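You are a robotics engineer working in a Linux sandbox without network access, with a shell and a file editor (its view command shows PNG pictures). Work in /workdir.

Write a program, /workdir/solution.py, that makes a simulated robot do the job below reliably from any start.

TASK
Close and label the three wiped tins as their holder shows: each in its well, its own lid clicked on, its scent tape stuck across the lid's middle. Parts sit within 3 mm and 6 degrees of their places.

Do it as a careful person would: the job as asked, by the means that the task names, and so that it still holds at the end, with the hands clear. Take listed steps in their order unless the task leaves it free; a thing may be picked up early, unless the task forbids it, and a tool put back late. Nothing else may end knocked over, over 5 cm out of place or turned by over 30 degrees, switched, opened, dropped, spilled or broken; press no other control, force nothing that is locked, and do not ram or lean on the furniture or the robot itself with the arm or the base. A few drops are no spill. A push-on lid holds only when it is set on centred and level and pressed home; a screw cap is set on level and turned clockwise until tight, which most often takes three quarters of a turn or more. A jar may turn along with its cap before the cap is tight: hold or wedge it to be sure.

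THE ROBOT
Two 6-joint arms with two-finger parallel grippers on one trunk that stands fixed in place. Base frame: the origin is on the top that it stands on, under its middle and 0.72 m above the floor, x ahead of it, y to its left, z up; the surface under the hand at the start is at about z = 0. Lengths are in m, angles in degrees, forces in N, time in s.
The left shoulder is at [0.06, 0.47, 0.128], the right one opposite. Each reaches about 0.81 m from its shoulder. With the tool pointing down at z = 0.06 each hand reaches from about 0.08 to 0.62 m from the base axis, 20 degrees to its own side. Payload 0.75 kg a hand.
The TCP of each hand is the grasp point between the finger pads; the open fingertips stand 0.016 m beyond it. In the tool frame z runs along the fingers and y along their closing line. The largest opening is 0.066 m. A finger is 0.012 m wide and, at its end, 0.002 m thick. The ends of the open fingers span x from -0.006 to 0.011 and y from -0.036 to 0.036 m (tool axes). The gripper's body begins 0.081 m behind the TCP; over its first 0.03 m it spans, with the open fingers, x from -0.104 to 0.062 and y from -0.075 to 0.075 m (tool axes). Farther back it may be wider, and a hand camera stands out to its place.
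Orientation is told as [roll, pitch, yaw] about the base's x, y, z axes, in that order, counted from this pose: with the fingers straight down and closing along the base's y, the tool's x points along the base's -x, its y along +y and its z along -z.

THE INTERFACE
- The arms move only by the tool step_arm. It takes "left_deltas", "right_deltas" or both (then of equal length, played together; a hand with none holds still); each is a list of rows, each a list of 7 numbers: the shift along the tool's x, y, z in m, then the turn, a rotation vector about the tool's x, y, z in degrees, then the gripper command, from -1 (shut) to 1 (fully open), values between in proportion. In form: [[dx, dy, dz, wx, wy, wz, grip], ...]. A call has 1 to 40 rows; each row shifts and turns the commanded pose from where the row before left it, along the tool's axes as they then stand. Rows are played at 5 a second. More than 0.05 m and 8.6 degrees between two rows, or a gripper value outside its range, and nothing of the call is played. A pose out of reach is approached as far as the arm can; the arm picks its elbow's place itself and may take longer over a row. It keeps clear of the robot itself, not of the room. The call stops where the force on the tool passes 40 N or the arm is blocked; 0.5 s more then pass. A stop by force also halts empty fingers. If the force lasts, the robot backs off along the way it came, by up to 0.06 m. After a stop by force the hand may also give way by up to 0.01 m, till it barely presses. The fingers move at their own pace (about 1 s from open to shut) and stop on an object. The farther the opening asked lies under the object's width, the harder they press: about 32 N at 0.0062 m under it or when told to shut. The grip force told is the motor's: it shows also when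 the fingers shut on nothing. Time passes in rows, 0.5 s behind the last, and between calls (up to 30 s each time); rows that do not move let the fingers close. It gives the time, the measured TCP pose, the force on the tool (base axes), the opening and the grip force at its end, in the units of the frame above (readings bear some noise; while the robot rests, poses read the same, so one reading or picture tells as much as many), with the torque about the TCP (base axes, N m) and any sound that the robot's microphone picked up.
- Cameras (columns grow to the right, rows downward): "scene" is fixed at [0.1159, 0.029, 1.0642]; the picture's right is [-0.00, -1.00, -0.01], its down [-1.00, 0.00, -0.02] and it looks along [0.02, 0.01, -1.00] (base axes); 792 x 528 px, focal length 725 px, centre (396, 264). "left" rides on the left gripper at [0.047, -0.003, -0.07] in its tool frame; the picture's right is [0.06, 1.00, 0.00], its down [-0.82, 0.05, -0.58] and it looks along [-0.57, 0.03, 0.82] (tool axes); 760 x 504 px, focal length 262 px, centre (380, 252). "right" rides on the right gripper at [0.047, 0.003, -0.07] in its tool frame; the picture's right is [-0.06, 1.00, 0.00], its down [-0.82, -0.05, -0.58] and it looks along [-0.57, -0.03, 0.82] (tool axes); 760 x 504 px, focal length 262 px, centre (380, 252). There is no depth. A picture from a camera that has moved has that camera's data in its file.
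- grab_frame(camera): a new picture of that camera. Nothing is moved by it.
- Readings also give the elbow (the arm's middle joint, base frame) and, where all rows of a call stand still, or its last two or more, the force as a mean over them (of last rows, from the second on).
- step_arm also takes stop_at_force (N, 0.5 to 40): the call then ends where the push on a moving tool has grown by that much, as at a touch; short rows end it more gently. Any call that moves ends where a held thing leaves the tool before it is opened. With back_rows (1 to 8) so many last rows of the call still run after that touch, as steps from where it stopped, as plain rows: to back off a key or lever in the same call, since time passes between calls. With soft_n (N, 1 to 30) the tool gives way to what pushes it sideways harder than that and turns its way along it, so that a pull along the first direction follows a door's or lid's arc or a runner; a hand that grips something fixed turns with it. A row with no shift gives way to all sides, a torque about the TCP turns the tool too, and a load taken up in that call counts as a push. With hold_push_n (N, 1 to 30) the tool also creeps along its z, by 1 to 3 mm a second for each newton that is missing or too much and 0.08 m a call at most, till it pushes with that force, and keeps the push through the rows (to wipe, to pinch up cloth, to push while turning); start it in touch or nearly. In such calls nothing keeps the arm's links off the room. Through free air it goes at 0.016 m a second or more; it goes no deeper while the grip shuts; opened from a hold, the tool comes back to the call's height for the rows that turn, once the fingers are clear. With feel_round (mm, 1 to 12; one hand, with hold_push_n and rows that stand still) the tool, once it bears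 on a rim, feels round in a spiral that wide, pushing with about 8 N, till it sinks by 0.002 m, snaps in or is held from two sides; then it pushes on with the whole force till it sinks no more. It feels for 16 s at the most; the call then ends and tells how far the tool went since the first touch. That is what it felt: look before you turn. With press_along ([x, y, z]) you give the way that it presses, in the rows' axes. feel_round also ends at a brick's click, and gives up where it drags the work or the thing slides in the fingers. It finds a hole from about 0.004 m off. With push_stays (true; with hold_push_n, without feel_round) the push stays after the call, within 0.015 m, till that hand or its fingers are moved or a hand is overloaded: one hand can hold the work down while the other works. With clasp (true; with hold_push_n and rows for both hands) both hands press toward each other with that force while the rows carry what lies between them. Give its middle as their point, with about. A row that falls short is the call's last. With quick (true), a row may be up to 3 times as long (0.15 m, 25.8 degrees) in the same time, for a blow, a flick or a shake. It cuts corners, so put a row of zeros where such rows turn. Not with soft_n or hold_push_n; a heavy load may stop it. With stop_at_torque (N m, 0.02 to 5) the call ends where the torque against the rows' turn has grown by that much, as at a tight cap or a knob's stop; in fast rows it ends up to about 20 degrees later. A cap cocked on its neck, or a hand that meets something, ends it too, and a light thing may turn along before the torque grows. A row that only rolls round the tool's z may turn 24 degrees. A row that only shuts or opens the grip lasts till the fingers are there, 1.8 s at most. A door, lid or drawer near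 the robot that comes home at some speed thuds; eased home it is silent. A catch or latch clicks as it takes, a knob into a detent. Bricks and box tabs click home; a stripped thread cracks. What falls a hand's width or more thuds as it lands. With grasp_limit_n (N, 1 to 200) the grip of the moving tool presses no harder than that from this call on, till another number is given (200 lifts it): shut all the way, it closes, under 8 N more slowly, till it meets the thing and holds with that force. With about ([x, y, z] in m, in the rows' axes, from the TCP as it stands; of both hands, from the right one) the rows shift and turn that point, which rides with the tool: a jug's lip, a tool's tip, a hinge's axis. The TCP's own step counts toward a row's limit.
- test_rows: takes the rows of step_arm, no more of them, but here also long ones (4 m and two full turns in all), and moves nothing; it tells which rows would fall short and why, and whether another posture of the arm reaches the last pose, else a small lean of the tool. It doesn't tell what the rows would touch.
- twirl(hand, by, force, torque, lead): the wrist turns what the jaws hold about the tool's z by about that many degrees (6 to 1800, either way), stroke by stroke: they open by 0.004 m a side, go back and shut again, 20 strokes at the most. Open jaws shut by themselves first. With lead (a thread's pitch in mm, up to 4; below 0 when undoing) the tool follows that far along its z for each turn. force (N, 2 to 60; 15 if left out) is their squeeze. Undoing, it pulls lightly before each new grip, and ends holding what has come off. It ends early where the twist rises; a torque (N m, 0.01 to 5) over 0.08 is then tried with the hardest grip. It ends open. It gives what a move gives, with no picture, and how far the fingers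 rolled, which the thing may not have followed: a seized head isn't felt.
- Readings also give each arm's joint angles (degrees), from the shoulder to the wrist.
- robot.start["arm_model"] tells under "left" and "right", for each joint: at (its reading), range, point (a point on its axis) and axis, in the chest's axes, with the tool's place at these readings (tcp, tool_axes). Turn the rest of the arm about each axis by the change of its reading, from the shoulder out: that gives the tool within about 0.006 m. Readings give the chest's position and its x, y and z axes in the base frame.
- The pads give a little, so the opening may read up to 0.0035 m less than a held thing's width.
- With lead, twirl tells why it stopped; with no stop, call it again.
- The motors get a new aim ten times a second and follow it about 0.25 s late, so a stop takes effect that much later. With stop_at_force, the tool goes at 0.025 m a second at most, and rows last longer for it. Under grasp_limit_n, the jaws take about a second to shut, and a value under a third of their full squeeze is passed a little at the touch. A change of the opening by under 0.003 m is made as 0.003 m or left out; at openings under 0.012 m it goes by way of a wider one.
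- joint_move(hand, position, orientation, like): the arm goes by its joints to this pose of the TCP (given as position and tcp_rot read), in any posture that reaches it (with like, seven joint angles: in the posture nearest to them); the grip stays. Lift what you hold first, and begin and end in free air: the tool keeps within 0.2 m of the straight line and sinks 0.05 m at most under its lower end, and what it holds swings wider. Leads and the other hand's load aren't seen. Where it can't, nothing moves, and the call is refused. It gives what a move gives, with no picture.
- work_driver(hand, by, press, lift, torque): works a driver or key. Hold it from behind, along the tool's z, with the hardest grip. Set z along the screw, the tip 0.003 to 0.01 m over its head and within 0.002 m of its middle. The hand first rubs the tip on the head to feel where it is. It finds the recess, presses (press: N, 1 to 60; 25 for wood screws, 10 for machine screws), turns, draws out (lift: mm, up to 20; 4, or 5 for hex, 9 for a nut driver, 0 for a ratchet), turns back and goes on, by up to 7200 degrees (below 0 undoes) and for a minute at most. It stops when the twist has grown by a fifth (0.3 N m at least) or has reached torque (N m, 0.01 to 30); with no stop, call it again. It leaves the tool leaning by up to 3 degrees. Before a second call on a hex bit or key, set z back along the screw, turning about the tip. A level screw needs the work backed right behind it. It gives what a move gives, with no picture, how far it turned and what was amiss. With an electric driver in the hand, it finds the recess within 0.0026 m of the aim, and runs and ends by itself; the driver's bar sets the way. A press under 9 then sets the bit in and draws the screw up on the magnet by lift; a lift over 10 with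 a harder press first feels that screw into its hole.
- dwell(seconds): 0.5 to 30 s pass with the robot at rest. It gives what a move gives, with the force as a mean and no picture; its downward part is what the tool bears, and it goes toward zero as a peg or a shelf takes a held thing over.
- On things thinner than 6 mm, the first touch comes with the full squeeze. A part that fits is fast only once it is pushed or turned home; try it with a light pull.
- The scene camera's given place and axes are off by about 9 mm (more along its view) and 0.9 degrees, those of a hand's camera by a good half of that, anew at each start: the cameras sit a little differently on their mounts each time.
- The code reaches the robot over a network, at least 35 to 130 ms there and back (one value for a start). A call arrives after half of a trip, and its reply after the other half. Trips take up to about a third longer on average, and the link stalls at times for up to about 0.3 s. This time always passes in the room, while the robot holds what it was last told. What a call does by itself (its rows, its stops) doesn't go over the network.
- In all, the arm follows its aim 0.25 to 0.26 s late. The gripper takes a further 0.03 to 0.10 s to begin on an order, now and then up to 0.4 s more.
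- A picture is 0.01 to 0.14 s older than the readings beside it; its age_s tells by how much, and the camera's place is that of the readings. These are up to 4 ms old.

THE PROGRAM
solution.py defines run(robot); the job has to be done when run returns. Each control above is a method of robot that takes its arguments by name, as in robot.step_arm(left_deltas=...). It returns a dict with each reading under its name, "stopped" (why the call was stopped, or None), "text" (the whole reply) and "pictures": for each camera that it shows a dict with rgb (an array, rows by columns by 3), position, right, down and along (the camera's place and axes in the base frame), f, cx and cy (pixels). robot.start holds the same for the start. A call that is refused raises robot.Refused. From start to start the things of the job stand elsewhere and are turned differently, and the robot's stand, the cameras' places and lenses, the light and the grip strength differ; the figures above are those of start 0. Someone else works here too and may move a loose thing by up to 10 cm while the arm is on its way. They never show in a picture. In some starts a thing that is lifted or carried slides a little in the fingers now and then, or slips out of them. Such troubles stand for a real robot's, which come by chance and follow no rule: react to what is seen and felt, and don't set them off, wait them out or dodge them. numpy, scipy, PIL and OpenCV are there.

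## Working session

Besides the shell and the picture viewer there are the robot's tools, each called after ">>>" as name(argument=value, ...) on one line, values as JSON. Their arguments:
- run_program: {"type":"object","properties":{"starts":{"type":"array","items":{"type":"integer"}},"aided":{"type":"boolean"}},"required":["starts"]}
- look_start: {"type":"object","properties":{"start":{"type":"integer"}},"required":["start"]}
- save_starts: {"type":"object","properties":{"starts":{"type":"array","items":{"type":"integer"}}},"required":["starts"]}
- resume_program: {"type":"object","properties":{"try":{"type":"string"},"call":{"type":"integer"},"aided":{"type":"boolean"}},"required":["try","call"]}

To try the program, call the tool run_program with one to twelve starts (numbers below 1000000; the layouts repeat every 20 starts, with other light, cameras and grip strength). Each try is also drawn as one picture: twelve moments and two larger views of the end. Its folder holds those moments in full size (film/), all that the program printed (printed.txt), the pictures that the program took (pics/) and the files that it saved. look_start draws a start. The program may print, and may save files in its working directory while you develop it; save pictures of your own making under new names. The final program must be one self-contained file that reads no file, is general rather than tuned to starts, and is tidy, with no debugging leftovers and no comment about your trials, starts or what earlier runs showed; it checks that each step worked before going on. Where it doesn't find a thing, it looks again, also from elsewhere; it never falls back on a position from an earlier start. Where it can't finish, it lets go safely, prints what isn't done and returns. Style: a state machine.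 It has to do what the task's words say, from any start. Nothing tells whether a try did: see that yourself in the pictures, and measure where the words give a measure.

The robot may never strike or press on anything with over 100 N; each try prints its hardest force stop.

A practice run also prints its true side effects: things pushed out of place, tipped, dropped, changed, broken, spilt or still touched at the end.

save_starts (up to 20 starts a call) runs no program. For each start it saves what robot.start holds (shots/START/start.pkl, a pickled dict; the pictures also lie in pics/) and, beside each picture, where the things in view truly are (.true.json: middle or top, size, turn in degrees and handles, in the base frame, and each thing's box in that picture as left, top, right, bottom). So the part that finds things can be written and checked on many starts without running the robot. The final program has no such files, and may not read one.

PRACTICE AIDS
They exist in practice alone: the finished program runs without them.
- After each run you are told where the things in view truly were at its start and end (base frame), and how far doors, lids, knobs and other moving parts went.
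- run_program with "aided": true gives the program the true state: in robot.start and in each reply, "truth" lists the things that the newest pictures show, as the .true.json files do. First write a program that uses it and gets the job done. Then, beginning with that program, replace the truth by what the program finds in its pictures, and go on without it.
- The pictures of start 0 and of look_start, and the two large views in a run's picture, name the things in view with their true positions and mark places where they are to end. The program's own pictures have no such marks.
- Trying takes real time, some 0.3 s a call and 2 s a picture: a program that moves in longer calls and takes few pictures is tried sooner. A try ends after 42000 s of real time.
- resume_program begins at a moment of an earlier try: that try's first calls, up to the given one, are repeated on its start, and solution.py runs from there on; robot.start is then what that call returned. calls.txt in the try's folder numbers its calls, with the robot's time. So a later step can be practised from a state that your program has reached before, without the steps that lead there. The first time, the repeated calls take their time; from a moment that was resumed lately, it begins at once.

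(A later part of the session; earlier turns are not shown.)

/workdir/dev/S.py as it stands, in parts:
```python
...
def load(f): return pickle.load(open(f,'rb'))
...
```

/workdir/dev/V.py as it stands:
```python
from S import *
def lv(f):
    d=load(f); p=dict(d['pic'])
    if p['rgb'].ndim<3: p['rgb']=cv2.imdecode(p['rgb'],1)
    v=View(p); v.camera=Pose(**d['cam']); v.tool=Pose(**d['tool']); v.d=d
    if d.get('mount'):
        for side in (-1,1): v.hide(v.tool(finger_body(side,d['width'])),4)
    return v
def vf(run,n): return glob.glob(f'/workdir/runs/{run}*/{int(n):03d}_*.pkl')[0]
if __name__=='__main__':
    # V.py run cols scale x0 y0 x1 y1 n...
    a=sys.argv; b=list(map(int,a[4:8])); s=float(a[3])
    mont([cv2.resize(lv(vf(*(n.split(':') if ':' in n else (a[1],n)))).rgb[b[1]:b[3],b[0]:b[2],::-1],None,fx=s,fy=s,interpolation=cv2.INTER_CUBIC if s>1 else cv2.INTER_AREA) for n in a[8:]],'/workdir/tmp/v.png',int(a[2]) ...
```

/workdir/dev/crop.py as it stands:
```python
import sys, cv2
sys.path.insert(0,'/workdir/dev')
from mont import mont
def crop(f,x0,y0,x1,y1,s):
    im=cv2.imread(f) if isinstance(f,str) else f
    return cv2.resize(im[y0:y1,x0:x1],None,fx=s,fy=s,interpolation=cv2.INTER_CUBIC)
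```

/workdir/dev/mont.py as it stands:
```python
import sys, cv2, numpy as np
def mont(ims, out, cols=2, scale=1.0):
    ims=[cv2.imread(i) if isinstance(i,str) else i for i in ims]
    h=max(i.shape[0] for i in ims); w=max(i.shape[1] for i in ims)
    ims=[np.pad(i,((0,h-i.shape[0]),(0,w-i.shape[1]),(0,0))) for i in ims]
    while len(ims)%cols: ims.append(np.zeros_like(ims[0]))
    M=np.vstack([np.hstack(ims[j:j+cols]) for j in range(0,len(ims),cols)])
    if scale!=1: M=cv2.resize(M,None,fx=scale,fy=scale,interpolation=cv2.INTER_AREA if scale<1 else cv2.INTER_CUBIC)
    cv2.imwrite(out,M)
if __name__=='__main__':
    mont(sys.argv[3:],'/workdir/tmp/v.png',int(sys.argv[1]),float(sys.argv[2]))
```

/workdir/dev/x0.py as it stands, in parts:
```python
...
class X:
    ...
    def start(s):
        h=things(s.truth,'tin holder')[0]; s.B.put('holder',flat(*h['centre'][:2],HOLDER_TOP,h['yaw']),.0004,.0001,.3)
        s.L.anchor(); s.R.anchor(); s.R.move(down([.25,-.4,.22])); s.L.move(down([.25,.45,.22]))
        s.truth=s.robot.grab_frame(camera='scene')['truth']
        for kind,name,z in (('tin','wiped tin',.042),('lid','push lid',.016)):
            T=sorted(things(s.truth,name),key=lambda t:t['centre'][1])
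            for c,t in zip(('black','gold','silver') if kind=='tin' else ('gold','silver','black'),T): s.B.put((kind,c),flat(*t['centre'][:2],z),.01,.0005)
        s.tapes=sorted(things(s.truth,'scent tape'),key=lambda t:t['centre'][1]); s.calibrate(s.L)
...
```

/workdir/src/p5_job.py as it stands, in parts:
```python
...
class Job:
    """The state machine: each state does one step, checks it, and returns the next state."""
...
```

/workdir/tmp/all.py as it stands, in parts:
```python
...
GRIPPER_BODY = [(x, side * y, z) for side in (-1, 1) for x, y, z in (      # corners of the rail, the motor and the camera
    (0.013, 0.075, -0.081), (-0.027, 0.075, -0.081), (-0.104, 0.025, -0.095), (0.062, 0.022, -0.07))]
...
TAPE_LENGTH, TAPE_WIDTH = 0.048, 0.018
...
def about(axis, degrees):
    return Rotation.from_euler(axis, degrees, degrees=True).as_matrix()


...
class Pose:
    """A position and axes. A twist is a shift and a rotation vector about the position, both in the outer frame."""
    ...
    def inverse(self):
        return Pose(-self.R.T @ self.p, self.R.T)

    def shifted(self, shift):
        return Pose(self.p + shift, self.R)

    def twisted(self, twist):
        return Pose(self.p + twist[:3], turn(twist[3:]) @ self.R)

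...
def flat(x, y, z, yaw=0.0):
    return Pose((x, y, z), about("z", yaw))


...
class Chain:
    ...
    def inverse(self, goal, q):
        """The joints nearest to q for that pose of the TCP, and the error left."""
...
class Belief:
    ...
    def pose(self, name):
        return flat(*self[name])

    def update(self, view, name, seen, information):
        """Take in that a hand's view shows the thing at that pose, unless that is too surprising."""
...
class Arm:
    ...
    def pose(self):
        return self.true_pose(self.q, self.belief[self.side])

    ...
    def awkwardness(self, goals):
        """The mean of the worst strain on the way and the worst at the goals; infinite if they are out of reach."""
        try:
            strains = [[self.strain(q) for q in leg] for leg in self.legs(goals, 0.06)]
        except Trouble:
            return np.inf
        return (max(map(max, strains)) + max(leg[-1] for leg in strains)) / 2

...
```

```bash
cd /workdir; grep -n "== peel" runs/040_start118/log.txt; awk '/== peel/{f=1} f' runs/040_start118/log.txt | cut -c1-220 | head -60; ls runs/040_start118 | grep state_ | tail -15; cat dev/k5.py; cat dev/S.py
```

```text
200:[273 346s] == peel ('tape', 0)
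[273 346s] == peel ('tape', 0)
[280 359s] view 45 peel_find_tapes
[280 359s]   upd ('tape', 0) True surprise 1.6 [ 223.5 -113.7   70.4] T[ 223. -115.   70.] z[0.07, 0.071] tilt0 yaw-3.0
[280 359s]   upd ('tape', 1) True surprise 1.2 [234.1 -17.2  70.4] T[232. -19.  70.] z[0.07, 0.071] tilt0 yaw-10.0
[280 359s]   upd ('tape', 2) True surprise 1.4 [228.8 -65.4  70.4] T[228. -67.  70.] z[0.07, 0.071] tilt0 yaw-5.0
[281 359s]   plan (55, 0) awk 0.0
[283 365s] view 46 peel
[283 365s]   upd ('tape', 0) True surprise 1.3 [ 223.4 -113.6   70.4] T[ 223. -115.   70.] z[0.07, 0.071] tilt0 yaw-3.0
[283 365s]   tape ('tape', 0) True q 0.78 [0.98, 0.36, 0.27]
[285 367s] view 47 peel
[285 367s]   upd ('tape', 0) True surprise 1.3 [ 223.2 -113.5   70.4] T[ 223. -115.   70.] z[0.07, 0.071] tilt0 yaw-3.0
[285 367s]   tape ('tape', 0) True q 0.80 [0.94, 0.34, 0.27]
[290 374s]   grip right 0.014 0.0139 0.1 [ 208.1 -112.5   68.6]
[292 377s]   grip right 0 0.0 30.5 [ 211.4 -112.9   76.6]
[294 380s] view 48 peel
[294 380s] == lay ('tape', 0)
[294 380s] TROUBLE lay the right hand finds no way to its work
[294 380s] == stand_by ('tape', 0)
[298 388s] view 49 stand_by_sight_well
[298 388s]   upd ('lid', 0) True surprise 1.6 [283.6 256.5  49.8] T[281. 255.  44.] z[0.038, 0.05] tilt0 yaw-88.0
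[298 388s]   round ('lid', 0) True q 0.73 0.76 90 [284.2 256.2  46.8] tilt 4.7 T[281. 255.  44.] z[0.038, 0.05] tilt0 yaw-88.0
[301 393s] == lay ('tape', 0)
[301 393s] TROUBLE lay the right hand finds no way to its work
[301 393s] == stand_by ('tape', 0)
[305 399s] view 50 stand_by_sight_well
[305 399s]   upd ('lid', 0) True surprise 0.4 [283.5 256.6  49.9] T[281. 255.  44.] z[0.038, 0.05] tilt0 yaw-88.0
[305 399s]   round ('lid', 0) True q 0.76 0.83 90 [283.6 256.6  50. ] tilt 4.7 T[281. 255.  44.] z[0.038, 0.05] tilt0 yaw-88.0
[308 404s] == lay ('tape', 0)
[308 404s] TROUBLE lay the right hand finds no way to its work
[308 404s] == stand_by ('tape', 0)
[312 410s] view 51 stand_by_sight_well
[312 410s]   upd ('lid', 0) True surprise 1.2 [284.  256.1  49.8] T[281. 255.  44.] z[0.038, 0.05] tilt0 yaw-88.0
[312 410s]   round ('lid', 0) True q 0.79 0.85 90 [284.4 255.9  47.9] tilt 4.1 T[281. 255.  44.] z[0.038, 0.05] tilt0 yaw-88.0
[315 415s] == lay ('tape', 0)
[315 415s] TROUBLE lay the right hand finds no way to its work
[315 415s] == stand_by ('tape', 0)
[319 421s] view 52 stand_by_sight_well
[319 421s]   upd ('lid', 0) True surprise 1.5 [283.8 255.8  49.8] T[281. 255.  44.] z[0.038, 0.05] tilt0 yaw-88.0
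[319 421s]   round ('lid', 0) True q 0.78 0.81 90 [284.3 255.5  47.1] tilt 4.1 T[281. 255.  44.] z[0.038, 0.05] tilt0 yaw-88.0
[322 426s] == lay ('tape', 0)
[322 426s] TROUBLE lay the right hand finds no way to its work
[322 426s] == stand_by ('tape', 0)
[324 429s] == give_back ('tape', 0)
[326 436s] == back_off ('tape', 0)
[327 438s]   grip right 0.024 0.024 0.1 [ 210.7 -112.3   75.7]
[328 440s] == withdraw ('tape', 0)
[329 442s]   grip left 0.066 0.066 0.0 [240.5 421.  200. ]
[331 444s] == finish ('tape', 2)
[334 450s] end [('lid', 0), ('lid', 1), ('lid', 2), ('tin', 0), ('tin', 1), ('tin', 2)] {('tape', 0): 5, ('tape', 1): 5, ('tape', 2): 5}
state_0273_peel.pkl
state_0294_lay.pkl
state_0294_stand_by.pkl
state_0301_lay.pkl
state_0301_stand_by.pkl
state_0308_lay.pkl
state_0308_stand_by.pkl
state_0315_lay.pkl
state_0315_stand_by.pkl
state_0322_lay.pkl
state_0322_stand_by.pkl
state_0324_give_back.pkl
state_0326_back_off.pkl
state_0328_withdraw.pkl
state_0331_finish.pkl
# kinematic dry run of the tape steps on all layouts
from S import *
import S, json
from multiprocessing import Pool
def spheres(arm,q):
    tcp,_,P=arm.chain.forward(q); w=arm.opening/2
    L=[((.003,s*w,.012),.006) for s in(-1,1)]+[((0,s*(w+.008),-.02),.014) for s in(-1,1)]+[((-.005,s*(w+.012),-.055),.022) for s in(-1,1)]
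    L+=[((x,y,-.1),.025) for x in(-.079,-.04,0,.037) for y in(-.05,0,.05)]+[((.055,0,-.08),.025),((0,0,-.15),.04),((-.05,0,-.14),.03)]
    return np.vstack([tcp([l[0] for l in L]),P[4],*[P[3]+s*(P[4]-P[3]) for s in(0,.33,.66)]]),np.r_[[l[1] for l in L],.045,.04,.035,.035]
def gap(J):
    (a,ra),(b,rb)=spheres(J.left,J.left.q),spheres(J.right,J.right.q)
    G=np.linalg.norm(a[:,None]-b[None],axis=2)-ra[:,None]-rb[None]; G[:2,:2]=1; return G.min()
def dry(arg):
    n,seed,recover=arg; rng=np.random.default_rng(seed)
    st=load(f'/workdir/shots/{n}/start.pkl'); T=sum((things(json.load(open(f)),k) for f in glob.glob(f'/workdir/shots/{n}/pics/*true.json') for k in('tin holder','scent tape')),[])
    class R: start=st; Refused=KeyError
    J=Job(R); rec={}; cur=['']
    def play(s,aims):
        for q in aims:
            q0=s.q
            for f in(.5,1):
                s.q=q0+(q-q0)*f; k=cur[0]; r=rec.setdefault(k,[1,0]); r[0]=min(r[0],gap(J)); r[1]=max(r[1],s.strain(s.q))
        return True
    Arm.play=play; Arm.reaches=lambda s,*g:True; Arm.lead=lambda s,q,w:0*q; Arm.anchor=lambda s:None; Arm.grip=lambda s,o:setattr(s,'opening',o)
    class HV:
        def __init__(s,a): s.arm=a
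        def fit(s,e,p,*a): return Fit(p,None,0,1)
    S.HandView=HV; S.fit_ring=lambda v,r,g:Fit(g,None,0,1); J.left_view=lambda:None
    J.scene.see_tape=J.scene.see_in_well=lambda *a:True; J.scene.see_round=lambda v,*a:(not recover) or v.arm.pose(TIP)[2]>.117; J.scene.track_tape=lambda v,n,g,s:g; J.scene.track_bent_tape=lambda *a:None
    h=[t for t in T if t['name']=='tin holder'][0]; tapes={}
    for t in T:
        if t['name']=='scent tape': tapes[round(t['centre'][1],2)]=t
    if len(tapes)<3: return f'{n} only {len(tapes)} tapes'
    off=np.r_[rng.normal(0,.006,2),0]*(seed>0)
    for a in(J.left,J.right): J.belief.set(a.side,np.r_[rng.normal(0,1,6)*np.radians([.5,.3,.3,2,2,2])*(seed>0),np.zeros(9)],Belief.ARM_SIGMA)
    J.belief.put('holder',flat(*h['centre'][:2],HOLDER_TOP,h['yaw']).shifted(off),.001,.001)
    tp=sorted(tapes.values(),key=lambda t:t['centre'][1]); tp=[tp[0],tp[2],tp[1]]; out=[]
    J.left.park(); J.right.park(); rec.clear()
    for k in range(3):
        J.belief.put(('tape',k),flat(*tp[k]['centre'][:2],BLOCK_TOP,tp[k]['yaw']).shifted(off),.001,.001); J.belief.put(('lid',k),J.scene.well(k,LID_TOP),.001,.001)
    for k in range(3):
        J.name=('tape',k); s=J.peel; rec.clear(); msg=''; once=recover
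        try:
            while s!=J.choose:
                cur[0]=s.__name__; last=s; s=s()
                if last==J.peel: pt=np.degrees(np.arcsin(-(J.source.R@about('y',-J.swing))[2,2]))
                if s==J.lower and once: s,once=J.stand_by,False
            if k==2: cur[0]='finish'; J.finish()
        except Trouble as e: msg=f' TROUBLE {cur[0]} {e}'
        g=min(rec,key=lambda k:rec[k][0]); w=max(rec,key=lambda k:rec[k][1])
        out.append(f'{pt:.0f}/{J.swing}>{J.azimuth}/{J.tilt} g{rec[g][0]*1e3:.0f}{g[:3]} s{rec[w][1]:.1f}{w[:3]}{msg}')
    return f'{n:2d} '+' | '.join(out)
if __name__=='__main__':
    with Pool(2) as p:
        for r in p.map(dry,[(n,int(sys.argv[1]) and int(sys.argv[1])*100+n,int(sys.argv[2])) for n in range(20)]): print(r)
# loads the src parts as one module
import glob, pickle, sys, os
sys.path.insert(0,'/workdir/dev')
_parts=sorted(glob.glob('/workdir/src/p*.py'))
exec(compile('\n\n'.join(open(f).read() for f in _parts),'/workdir/tmp/all.py','exec'))
open('/workdir/tmp/all.py','w').write('\n\n'.join(open(f).read() for f in _parts))
from mont import mont
from crop import crop
np.set_printoptions(precision=2,suppress=True,linewidth=170)
def load(f): return pickle.load(open(f,'rb'))
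def things(T,name): 
    T=T['things'] if isinstance(T,dict) else T
    return [t for t in T if t['name']==name]
def rpy2R(r): return Rotation.from_euler('xyz',r,degrees=True).as_matrix()@DOWNWARD
def draw(view,P,s=1,col=(0,255,0),im=None):
    if im is None: im=cv2.resize(view.rgb[...,::-1],None,fx=s,fy=s,interpolation=cv2.INTER_CUBIC)
    for u in view.project(P):
        if abs(u).max()<3000: cv2.circle(im,tuple(int(v) for v in np.round((u+.5)*s-.5)),1 if s>2.5 else 0,col,-1)
    return im
```

```bash
cd /workdir; awk '/== peel/{f=1} f' runs/040_start102/log.txt | grep -v "view \|upd" | cut -c1-330
```

```text
[269 324s] == peel ('tape', 0)
[277 336s]   plan (35, 0) awk 0.0
[279 344s]   tape ('tape', 0) True q 0.81 [0.24, 0.31, 0.32]
[281 345s]   tape ('tape', 0) True q 0.81 [0.91, 0.29, 0.23]
[288 354s]   grip right 0.014 0.014 0.0 [ 187.6 -241.9   68.9]
[290 357s]   grip right 0 0.0 28.8 [ 189.  -242.7   74.7]
[292 360s] == lay ('tape', 0)
[293 360s]   plan (75, 52) awk 0.0
[296 366s]   round ('lid', 0) True q 0.76 0.74 90 [232.2 137.3  50.4] tilt 1.7 T[232. 132.  44.] z[0.038, 0.05] tilt0 yaw-109.0
[299 368s]   track [ 1.2  1.1  1.2 -1.7  0.5  0.2] q 0.83 (array([233.8, 146.2,  78.4]), 58, 75) T[233. 140.  78.] z[0.057, 0.098] tilt57 yaw74.0 lid [232.4 137.2  50.1] T[232. 132.  44.] z[0.038, 0.05] tilt0 yaw-109.0
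[301 370s]   track [-0.3  0.5  0.5 -0.6  0.4 -0.8] q 0.92 (array([234.6, 146.7,  81.9]), 58, 73) T[234. 140.  80.] z[0.06, 0.1] tilt57 yaw73.0 lid [232.4 137.2  50.1] T[232. 132.  44.] z[0.038, 0.05] tilt0 yaw-109.0
[301 370s] == lower ('tape', 0)
[303 372s]   bent h 18.8 guess [-0.1 -0.9  0. ] shift [0.6 0.  0. ]
[305 374s]   bent h 17.8 guess [-1.7 -1.6  0. ] shift [-0.   0.3  0. ]
[307 375s]   bent h 13.0 guess [ 0.1 -0.5  0. ] shift [-0.3 -0.3  0. ]
[309 377s]   bent h 11.8 guess [-0.1  0.1  0. ] shift [0. 0. 0.]
[311 378s]   bent h 7.7 guess [ 1.  -0.3  0. ] shift [-0.3  0.   0. ]
[314 381s]   peek lower T[232. 136.  57.] z[0.05, 0.064] tilt7 yaw70.0 T[231. 133.  44.] z[0.038, 0.051] tilt1 yaw-111.0 T[231. 133.  29.] z[0.01, 0.049] tilt1 yaw-112.0
[314 381s] == pin ('tape', 0)
[315 383s]   grip left 0 0.0 23.0 [239.8 167.6 104.2]
[318 387s] == release ('tape', 0)
[322 393s]   peek release T[232. 132.  50.] z[0.05, 0.05] tilt0 yaw69.0 T[231. 131.  44.] z[0.038, 0.05] tilt0 yaw-112.0 T[231. 131.  29.] z[0.01, 0.048] tilt0 yaw-113.0
[322 393s] == rub ('tape', 0)
[333 410s] == inspect ('tape', 0)
[336 413s]   track [ 0.7 -0.5  0.2 -0.1 -0.  -3.2] q 0.82 (array([231.3, 136. ,  50.3]), 0, 72) T[230. 131.  50.] z[0.05, 0.05] tilt0 yaw72.0 lid [232.4 137.2  50.1] T[230. 131.  44.] z[0.038, 0.05] tilt0 yaw-109.0
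[336 413s] == peel ('tape', 1)
[341 419s]   plan (55, 0) awk 1.5
[343 423s]   tape ('tape', 1) True q 0.76 [0.41, 0.95, 0.47]
[345 424s]   tape ('tape', 1) True q 0.75 [0.37, 0.94, 0.43]
[352 432s]   grip right 0.014 0.014 0.1 [ 164.1 -148.    69.4]
[354 435s]   grip right 0 0.0 29.1 [ 165.9 -147.6   77.8]
[356 438s] == lay ('tape', 1)
[357 438s]   plan (90, 52) awk 0.0
[360 446s]   round ('lid', 1) True q 0.59 0.62 90 [232.9  57.6  50.7] tilt 3.6 T[232.  52.  44.] z[0.038, 0.05] tilt0 yaw-129.0
[363 447s]   track [ 2.4 -0.4  1.2 -1.8 -0.3 -0.5] q 0.70 (array([232.5,  68.1,  79.9]), 57, 90) T[231.  63.  81.] z[0.061, 0.101] tilt57 yaw89.0 lid [233.2  58.6  50.2] T[232.  52.  44.] z[0.038, 0.05] tilt0 yaw-129.0
[365 449s]   track [-0.2  0.4  0.7 -1.1 -0.5 -0.8] q 0.86 (array([233.8,  68.3,  81.2]), 56, 88) T[233.  63.  81.] z[0.061, 0.101] tilt57 yaw88.0 lid [233.2  58.6  50.2] T[232.  52.  44.] z[0.038, 0.05] tilt0 yaw-129.0
[365 449s] == lower ('tape', 1)
[367 451s]   bent h 21.0 guess [-1.1  0.3  0. ] shift [0.3 0.3 0. ]
[369 453s]   bent h 16.3 guess [-0.5  0.7  0. ] shift [-0.3 -0.3  0. ]
[371 454s]   bent h 15.2 guess [-0.5  0.4  0. ] shift [-0.3  0.   0. ]
[373 456s]   bent h 11.9 guess [0.5 0.5 0. ] shift [0.  0.3 0. ]
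[375 457s]   bent h 7.5 guess [ 0.2 -0.1  0. ] shift [0.6 0.  0. ]
[378 460s]   peek lower T[230.  57.  57.] z[0.05, 0.063] tilt2 yaw87.0 T[231.  52.  44.] z[0.038, 0.05] tilt0 yaw-131.0 T[231.  52.  29.] z[0.01, 0.048] tilt0 yaw-142.0
[378 460s] == pin ('tape', 1)
[379 462s]   grip left 0 0.0 24.2 [231.6  84.9 104.3]
[382 466s] == release ('tape', 1)
[386 472s]   peek release T[231.  53.  50.] z[0.05, 0.05] tilt0 yaw87.0 T[231.  51.  44.] z[0.038, 0.05] tilt0 yaw-131.0 T[231.  51.  29.] z[0.01, 0.048] tilt0 yaw-142.0
[386 472s] == rub ('tape', 1)
[397 490s] == inspect ('tape', 1)
[400 492s]   track [ 2.9  0.4  0.1 -0.1  0.  -2.9] q 0.68 (array([232.3,  59.5,  50.3]), 0, 87) T[231.  54.  50.] z[0.05, 0.05] tilt0 yaw87.0 lid [233.2  58.6  50.2] T[231.  51.  44.] z[0.038, 0.05] tilt0 yaw-131.0
[400 492s] == peel ('tape', 2)
[404 498s]   plan (35, 0) awk 0.0
[406 502s]   tape ('tape', 2) True q 0.77 [0.32, 0.46, 0.97]
[408 504s]   tape ('tape', 2) True q 0.81 [0.33, 0.43, 0.92]
[413 510s]   grip right 0.014 0.014 0.1 [ 175.8 -196.4   68.3]
[415 513s]   grip right 0 0.0 28.8 [ 177.1 -196.4   75.9]
[417 516s] == lay ('tape', 2)
[418 516s]   plan (45, 45) awk 0.5
[421 522s]   round ('lid', 2) True q 0.82 0.86 90 [232.4 -25.   50.6] tilt 2.1 T[231. -29.  45.] z[0.039, 0.051] tilt0 yaw-138.0
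[424 524s]   track [ 3.4  1.6  1.1 -1.8 -0.4 -0.9] q 0.73 (array([241.8, -19.4,  77.6]), 50, 43) T[239. -24.  78.] z[0.06, 0.097] tilt50 yaw42.0 lid [232.6 -24.9  50.3] T[231. -29.  45.] z[0.039, 0.051] tilt0 yaw-138.0
[426 526s]   track [-0.2  0.8  0.8 -1.1  1.1 -2.8] q 0.91 (array([237.4, -19.3,  78.8]), 51, 41) T[235. -24.  79.] z[0.06, 0.097] tilt50 yaw41.0 lid [232.6 -24.9  50.3] T[231. -29.  45.] z[0.039, 0.051] tilt0 yaw-138.0
[429 528s]   track [-0.5  0.1  0.5 -0.2  0.5 -0.4] q 0.94 (array([237. , -19.6,  78.3]), 50, 44) T[234. -25.  78.] z[0.059, 0.096] tilt50 yaw44.0 lid [232.6 -24.9  50.3] T[231. -29.  45.] z[0.039, 0.051] tilt0 yaw-138.0
[429 528s] == lower ('tape', 2)
[431 530s]   bent h 21.6 guess [0.8 1.1 0. ] shift [0.6 0.  0. ]
[433 532s]   bent h 18.4 guess [0.6 1.1 0. ] shift [0. 0. 0.]
[435 534s]   bent h 15.0 guess [-0.1 -0.3  0. ] shift [ 0.3 -0.   0. ]
[437 535s]   bent h 10.1 guess [ 1. -0.  0.] shift [-0.3 -0.   0. ]
[439 536s]   bent h 7.8 guess [-0.1  0.7  0. ] shift [ 0.  -0.6  0. ]
[442 539s]   peek lower T[231. -27.  57.] z[0.052, 0.063] tilt7 yaw40.0 T[229. -29.  46.] z[0.039, 0.053] tilt1 yaw-138.0 T[230. -28.  30.] z[0.01, 0.049] tilt1 yaw-150.0
[442 539s] == pin ('tape', 2)
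[443 541s]   grip left 0 0.0 24.4 [248.4  -3.  103.6]
[446 546s] == release ('tape', 2)
[450 551s]   peek release T[231. -29.  51.] z[0.051, 0.051] tilt0 yaw39.0 T[230. -29.  45.] z[0.039, 0.051] tilt0 yaw-140.0 T[231. -29.  29.] z[0.01, 0.048] tilt0 yaw-151.0
[450 551s] == rub ('tape', 2)
[461 568s] == inspect ('tape', 2)
[464 570s]   track [ 1.4 -0.3  0.2 -0.1 -0.  -5.3] q 0.87 (array([234.4, -24.2,  50.4]), 0, 40) T[232. -29.  51.] z[0.051, 0.052] tilt0 yaw40.0 lid [232.6 -24.9  50.3] T[232. -29.  45.] z[0.039, 0.051] tilt0 yaw-139.0
[464 570s] == finish ('tape', 2)
[469 584s] end [('lid', 0), ('lid', 1), ('lid', 2), ('tape', 0), ('tape', 1), ('tape', 2), ('tin', 0), ('tin', 1), ('tin', 2)] {}
```

```bash
cd /workdir; awk "/== cap \('lid', 2\)/{f=1} /== peel/{f=0} f" runs/040_start102/log.txt | grep -v "view " | cut -c1-250; ls runs/040_start102 | grep -v pkl; cat runs/040_start102/printed.txt | head; grep -h "T\[[^]]* 45\.\] z\[0.039" runs/0[34]*/log.txt -c | paste - - - - - - - - - - ; grep -l "45\.\] z\[0.039, 0.051\] tilt0" runs/0[234]*/log.txt
```

```text
[247 294s] == cap ('lid', 2)
[249 298s]   held [ 0.   0.1  3.3  0.1  1.6 -0. ] q 0.80 [245.7 -61.9 101. ] T[244. -67.  93.] z[0.085, 0.102] tilt4 yaw-138.0
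[249 298s]   upd ('tin', 2) True surprise 0.4 [233.3 -24.1  48. ] T[231. -28.  29.] z[0.01, 0.048] tilt0 yaw-148.0
[249 298s]   round ('tin', 2) True q 0.73 0.78 46 [233.3 -24.1  48.6] tilt 5.2 T[231. -28.  29.] z[0.01, 0.048] tilt0 yaw-148.0
[263 317s] !! step_arm None ['heard: snap']
[263 317s]   grip left 0.066 0.0659 0.0 [232.2 -25.   46.5]
[265 320s] == press ('lid', 2)
[266 320s]   upd holder True surprise 0.5 [219.8  56.3  22. ] T[218.  52.  11.] z[0.0, 0.022] tilt0 yaw-90.0
[266 320s]   holder True q 0.95 68
[266 320s]   upd ('lid', 2) True surprise 0.6 [232.8 -24.7  52.4] T[231. -29.  45.] z[0.039, 0.051] tilt0 yaw-138.0
[266 320s]   round ('lid', 2) True q 0.83 0.84 90 [232.6 -24.8  52.5] tilt 2.3 T[231. -29.  45.] z[0.039, 0.051] tilt0 yaw-138.0
[267 322s]   grip left 0 0.0 21.5 [230.7 -22.   82.6]
[268 324s]   grip left 0.066 0.0659 0.1 [230.7 -22.   83.1]
[269 324s]   upd ('lid', 2) True surprise 1.9 [233.  -25.3  50.3] T[231. -29.  45.] z[0.039, 0.051] tilt0 yaw-138.0
[269 324s]   round ('lid', 2) True q 0.76 0.87 90 [232.5 -24.8  52.8] tilt 1.6 T[231. -29.  45.] z[0.039, 0.051] tilt0 yaw-138.0
calls.txt
film
film.png
log.txt
pics
printed.txt
solution.py
6	6	6	4	4	4	0	0	6	4
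6	6	4	6	6	6	4	6	146	156
140	152	132	162	6	6	6	6	6	6
0	6	6	4	0	6	6	6	6	6
6	6	6	6	6	0	4	15	4	6
6	6	6	6						
runs/023_start0/log.txt
runs/025_start0/log.txt
runs/026_start1/log.txt
runs/026_start10/log.txt
runs/026_start17/log.txt
runs/026_start18/log.txt
runs/030_start1/log.txt
runs/030_start11/log.txt
runs/030_start17/log.txt
runs/030_start18/log.txt
runs/030_start19/log.txt
runs/030_start3/log.txt
runs/033_start0/log.txt
runs/033_start10/log.txt
runs/033_start18/log.txt
runs/033_start19/log.txt
runs/033_start2/log.txt
runs/033_start3/log.txt
runs/033_start4/log.txt
runs/033_start5/log.txt
runs/033_start6/log.txt
runs/033_start7/log.txt
runs/034_start22/log.txt
runs/034_start26/log.txt
runs/034_start28/log.txt
runs/034_start29/log.txt
runs/034_start30/log.txt
runs/034_start38/log.txt
runs/035_start10/log.txt
runs/035_start12/log.txt
runs/035_start5/log.txt
runs/035_start6/log.txt
runs/035_start8/log.txt
runs/035_start9/log.txt
runs/037_start10/log.txt
runs/037_start11/log.txt
runs/037_start13/log.txt
runs/037_start17/log.txt
runs/037_start18/log.txt
runs/037_start6/log.txt
runs/038_start1/log.txt
runs/038_start10/log.txt
runs/038_start14/log.txt
runs/038_start15/log.txt
runs/038_start16/log.txt
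runs/038_start18/log.txt
runs/038_start7/log.txt
runs/040_start100/log.txt
runs/040_start102/log.txt
runs/040_start103/log.txt
runs/040_start104/log.txt
runs/040_start105/log.txt
runs/040_start109/log.txt
runs/040_start117/log.txt
runs/040_start118/log.txt
```

```bash
cd /workdir; awk "/== peel \('tape', 2\)/{f=1} f" runs/040_start103/log.txt | grep -v "upd" | cut -c1-330 | head -50
```

```text
[468 605s] == peel ('tape', 2)
[472 612s]   plan (35, 0) awk 0.0
[474 616s] view 78 peel
[474 616s]   tape ('tape', 2) True q 0.92 [0.27, 0.41, 0.98]
[476 618s] view 79 peel
[476 618s]   tape ('tape', 2) True q 0.91 [0.27, 0.4, 0.95]
[483 627s]   grip right 0.014 0.014 0.0 [ 192.8 -205.9   68. ]
[485 630s]   grip right 0 0.0 31.1 [ 193.7 -204.    74.1]
[487 633s] view 80 peel
[487 633s] == lay ('tape', 2)
[488 633s]   plan (45, 45) awk 0.0
[491 640s] view 81 lay_<genexpr>
[491 640s]   round ('lid', 2) True q 0.77 0.88 90 [217.1 -39.6  50.2] tilt 2.7 T[215. -46.  44.] z[0.038, 0.05] tilt0 yaw-142.0
[492 640s] view 82 lay
[494 642s] view 83 lay
[494 642s]   track None q 0.38 None T[219. -42.  79.] z[0.058, 0.1] tilt76 yaw42.0 lid [217.2 -39.9  50. ] T[215. -46.  44.] z[0.038, 0.05] tilt0 yaw-142.0
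[494 642s] TROUBLE lay the tape isn't made out in the fingers
[494 642s] == stand_by ('tape', 2)
[502 662s] view 84 stand_by_sight_well
[502 662s]   round ('lid', 2) True q 0.74 0.73 90 [217.5 -40.3  49.6] tilt 4.4 T[215. -46.  44.] z[0.038, 0.05] tilt0 yaw-142.0
[505 668s] == lay ('tape', 2)
[506 668s]   plan (45, 45) awk 0.0
[509 680s] view 85 lay_<genexpr>
[509 680s]   round ('lid', 2) True q 0.80 0.84 90 [216.7 -39.8  49.2] tilt 3.0 T[215. -46.  44.] z[0.038, 0.05] tilt0 yaw-142.0
[510 680s] view 86 lay
[512 682s] view 87 lay
[512 682s]   track [ 2.6  2.   1.5 -1.8 -0.4 -3.2] q 0.73 (array([225.1, -31.7,  82. ]), 49, 40) T[223. -39.  82.] z[0.064, 0.101] tilt50 yaw39.0 lid [217.1 -39.3  49.9] T[215. -46.  44.] z[0.038, 0.05] tilt0 yaw-142.0
[515 684s] view 88 lay
[515 684s]   track [-0.2 -0.1  0.8 -1.3  0.9  0.6] q 0.85 (array([223.7, -33.5,  80.1]), 51, 46) T[221. -41.  80.] z[0.061, 0.098] tilt51 yaw46.0 lid [217.1 -39.3  49.9] T[215. -46.  44.] z[0.038, 0.05] tilt0 yaw-142.0
[517 686s] view 89 lay
[517 686s]   track [-0.1  0.7  0.5 -0.5  0.5 -0.5] q 0.92 (array([222. , -33.2,  80. ]), 50, 44) T[219. -41.  79.] z[0.061, 0.097] tilt50 yaw44.0 lid [217.1 -39.3  49.9] T[215. -46.  44.] z[0.038, 0.05] tilt0 yaw-142.0
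[517 686s] == lower ('tape', 2)
[519 689s] view 90 lower
[519 689s]   bent h 21.0 guess [0.1 0.3 0. ] shift [0. 0. 0.]
[521 690s] view 91 lower
[521 690s]   bent h 15.9 guess [ 0.8 -0.1  0. ] shift [-0.3  0.   0. ]
[523 692s] view 92 lower
[523 692s]   bent h 13.7 guess [-0.   0.3  0. ] shift [ 0.3 -0.3  0. ]
[525 694s] view 93 lower
[525 694s]   bent h 11.7 guess [-0.1  0.7  0. ] shift [-0.   0.3  0. ]
[527 695s] view 94 lower
[527 695s]   bent h 7.6 guess [0.4 1.2 0. ] shift [-0.3 -0.6  0. ]
[530 698s] view 95 
[530 698s]   peek lower T[217. -44.  56.] z[0.05, 0.062] tilt5 yaw43.0 T[215. -46.  44.] z[0.038, 0.051] tilt1 yaw-141.0 T[215. -46.  29.] z[0.01, 0.049] tilt1 yaw-147.0
[530 698s] == pin ('tape', 2)
[531 701s]   grip left 0 0.0 25.3 [239.3 -20.9 105. ]
[534 706s] == release ('tape', 2)
[538 712s] view 96 
[538 712s]   peek release T[214. -46.  50.] z[0.05, 0.05] tilt0 yaw45.0 T[214. -47.  44.] z[0.038, 0.05] tilt0 yaw-139.0 T[214. -47.  29.] z[0.01, 0.048] tilt0 yaw-145.0
[538 712s] == rub ('tape', 2)
```

```bash
cd /workdir/dev; cat > n1.py <<'E'
from S import *
import S
def restore(path,start=0):
    d=load(path); st=load(f'/workdir/shots/{start}/start.pkl'); st['arm_model']=d['model']
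    class R: start=st; Refused=KeyError
    J=Job(R)
    for o,k in ((J,'job'),(J.belief,'belief'),(J.scene,'scene'),(J.left,'left'),(J.right,'right')): vars(o).update({a:(Pose(**b[1]) if isinstance(b,tuple) and b and b[0]=='pose' else b) for a,b in d[k].items()})
    return J
if __name__=='__main__':
    J=restore('/workdir/runs/040_start118/state_0294_lay.pkl',18); self=J; right=J.right; lid=('lid',0)
    print(np.degrees(J.belief['right'][:6]),J.belief['right'][6:9]*1e3, np.degrees(right.chain.limits), right.chain.points)
    def hover(way, height, back=0.0):
        frame = flat(*self.belief.pose(lid).p, way[0])
        far_end = frame @ Pose((TAPE_LENGTH / 2 - 0.001 - back, 0, height), about("y", way[1] + 5))
        return far_end @ Pose((-TAPE_LENGTH / 2, 0, 0)) @ self.held.inverse()
    def goals(*way):
        return [hover(way, 0.045, 0.06), hover(way, 0.014, -0.005), hover(way, 0.01), hover(way, -0.024, 0.01), hover(way, -0.024, 0.036)]
    errors=J.belief['right']
    for az in (60,68,75,82,90):
        for tilt in (25,30,35,40,45):
            out=[]; q=right.q
            for g in goals(az,tilt):
                qq,miss=right.chain.inverse((g @ Pose().twisted(errors[9:]).inverse()).shifted(-errors[6:9]), q+errors[:6]); 
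                out.append(f'{np.degrees(qq[2]):5.1f}/{miss*1e3:4.1f}')
                if miss<1e-4: q=qq
            print(az,tilt,*out,'awk %.1f'%right.awkwardness(goals(az,tilt)),'clear %.1f'%(1e3*min(map(J.scene.clearance,goals(az,tilt)))), 'minz %.1f'%(1e3*min(g(GRIPPER_BODY)[:,2].min() for g in goals(az,tilt))))
E
python3 n1.py
```

```text
[-0.39 -0.61  0.22  1.77 -1.9  -0.65] [-5.31 -1.03 -0.57] [[-175. -104.    2. -175. -105. -175.]
 [ 175.   70.  178.  175.  126.  175.]] [[ 0.06 -0.47  0.08]
 [ 0.06 -0.47  0.13]
 [ 0.1  -0.47  0.43]
 [ 0.3  -0.47  0.41]
 [ 0.4  -0.47  0.4 ]
 [ 0.4  -0.47  0.3 ]]
60 25  76.0/ 0.0  51.4/ 0.0  54.1/ 0.0  59.6/ 0.0  70.0/ 0.0 awk 1.6 clear 13.1 minz 19.6
60 30  71.1/ 0.0  44.0/ 0.0  47.3/ 0.0  54.2/ 0.0  65.6/ 0.0 awk 1.2 clear 23.7 minz 33.2
60 35  65.0/ 0.0  32.4/ 0.0  37.3/ 0.0  46.8/ 0.0  59.8/ 0.0 awk 0.9 clear 33.9 minz 46.7
60 40  57.4/ 0.0  -5.3/ 7.6  12.6/ 0.4  35.8/ 0.0  52.4/ 0.0 awk inf clear 36.8 minz 60.1
60 45  47.6/ 0.0  13.4/31.9  13.4/25.9   7.6/ 5.0  42.1/ 0.0 awk inf clear 42.6 minz 73.2
68 25  79.1/ 0.0  54.7/ 0.0  57.3/ 0.0  62.6/ 0.0  73.0/ 0.0 awk 2.8 clear 13.1 minz 19.6
68 30  74.2/ 0.0  47.7/ 0.0  50.8/ 0.0  57.4/ 0.0  68.6/ 0.0 awk 2.5 clear 15.6 minz 33.2
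68 35  68.2/ 0.0  37.3/ 0.0  41.6/ 0.0  50.3/ 0.0  62.9/ 0.0 awk 0.9 clear 15.9 minz 46.7
68 40  60.8/ 0.0  14.1/ 1.2  25.4/ 0.0  40.2/ 0.0  55.7/ 0.0 awk inf clear 19.4 minz 60.1
68 45  51.3/ 0.0  17.2/22.4  17.2/16.7  20.6/ 0.0  45.9/ 0.0 awk inf clear 28.1 minz 73.2
75 25  79.6/ 0.0  55.3/ 0.0  57.9/ 0.0  63.2/ 0.0  73.4/ 0.0 awk 4.2 clear 0.0 minz 19.6
75 30  74.7/ 0.0  48.3/ 0.0  51.4/ 0.0  58.0/ 0.0  69.1/ 0.0 awk 3.0 clear 0.0 minz 33.2
75 35  68.7/ 0.0  38.1/ 0.0  42.3/ 0.0  50.9/ 0.0  63.5/ 0.0 awk 1.2 clear 0.0 minz 46.7
75 40  61.3/ 0.0  11.3/ 0.0  26.8/ 0.0  41.0/ 0.0  56.2/ 0.0 awk inf clear 10.2 minz 60.1
75 45  51.9/ 0.0  17.8/20.9  17.8/15.2  22.5/ 0.0  46.6/ 0.0 awk inf clear 23.3 minz 73.2
82 25  78.1/ 0.0  53.7/ 0.0  56.4/ 0.0  61.7/ 0.0  72.0/ 0.0 awk 3.4 clear 0.0 minz 19.6
82 30  73.2/ 0.0  46.6/ 0.0  49.8/ 0.0  56.5/ 0.0  67.6/ 0.0 awk 1.8 clear 0.0 minz 33.2
82 35  67.2/ 0.0  36.0/ 0.0  40.4/ 0.0  49.3/ 0.0  62.0/ 0.0 awk 0.4 clear 0.0 minz 46.7
82 40  59.7/ 0.0  12.4/ 4.4  23.2/ 0.0  39.1/ 0.0  54.7/ 0.0 awk inf clear 10.2 minz 60.1
82 45  50.2/ 0.0  16.0/25.5  16.0/19.5  16.9/ 0.0  44.9/ 0.0 awk inf clear 23.3 minz 73.2
90 25  73.7/ 0.0  49.2/ 0.0  51.9/ 0.0  57.5/ 0.0  67.8/ 0.0 awk inf clear 0.0 minz 19.6
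90 30  68.8/ 0.0  41.5/ 0.0  45.0/ 0.0  52.1/ 0.0  63.4/ 0.0 awk 1.0 clear 0.0 minz 33.2
90 35  62.7/ 0.0  28.9/ 0.0  34.4/ 0.0  44.5/ 0.0  57.7/ 0.0 awk 1.1 clear 0.0 minz 46.7
90 40  55.0/ 0.0  20.9/13.4  25.8/ 4.5  32.9/ 0.0  50.1/ 0.0 awk inf clear 10.2 minz 60.1
90 45  44.9/ 0.0  10.7/37.0  10.7/31.0  -4.9/ 7.4  39.5/ 0.0 awk inf clear 23.3 minz 73.2
```

```bash
cd /workdir/dev; python3 V.py 040_start103 2 1 0 0 760 504 79 80 83 87
```

```text
(no output)
```

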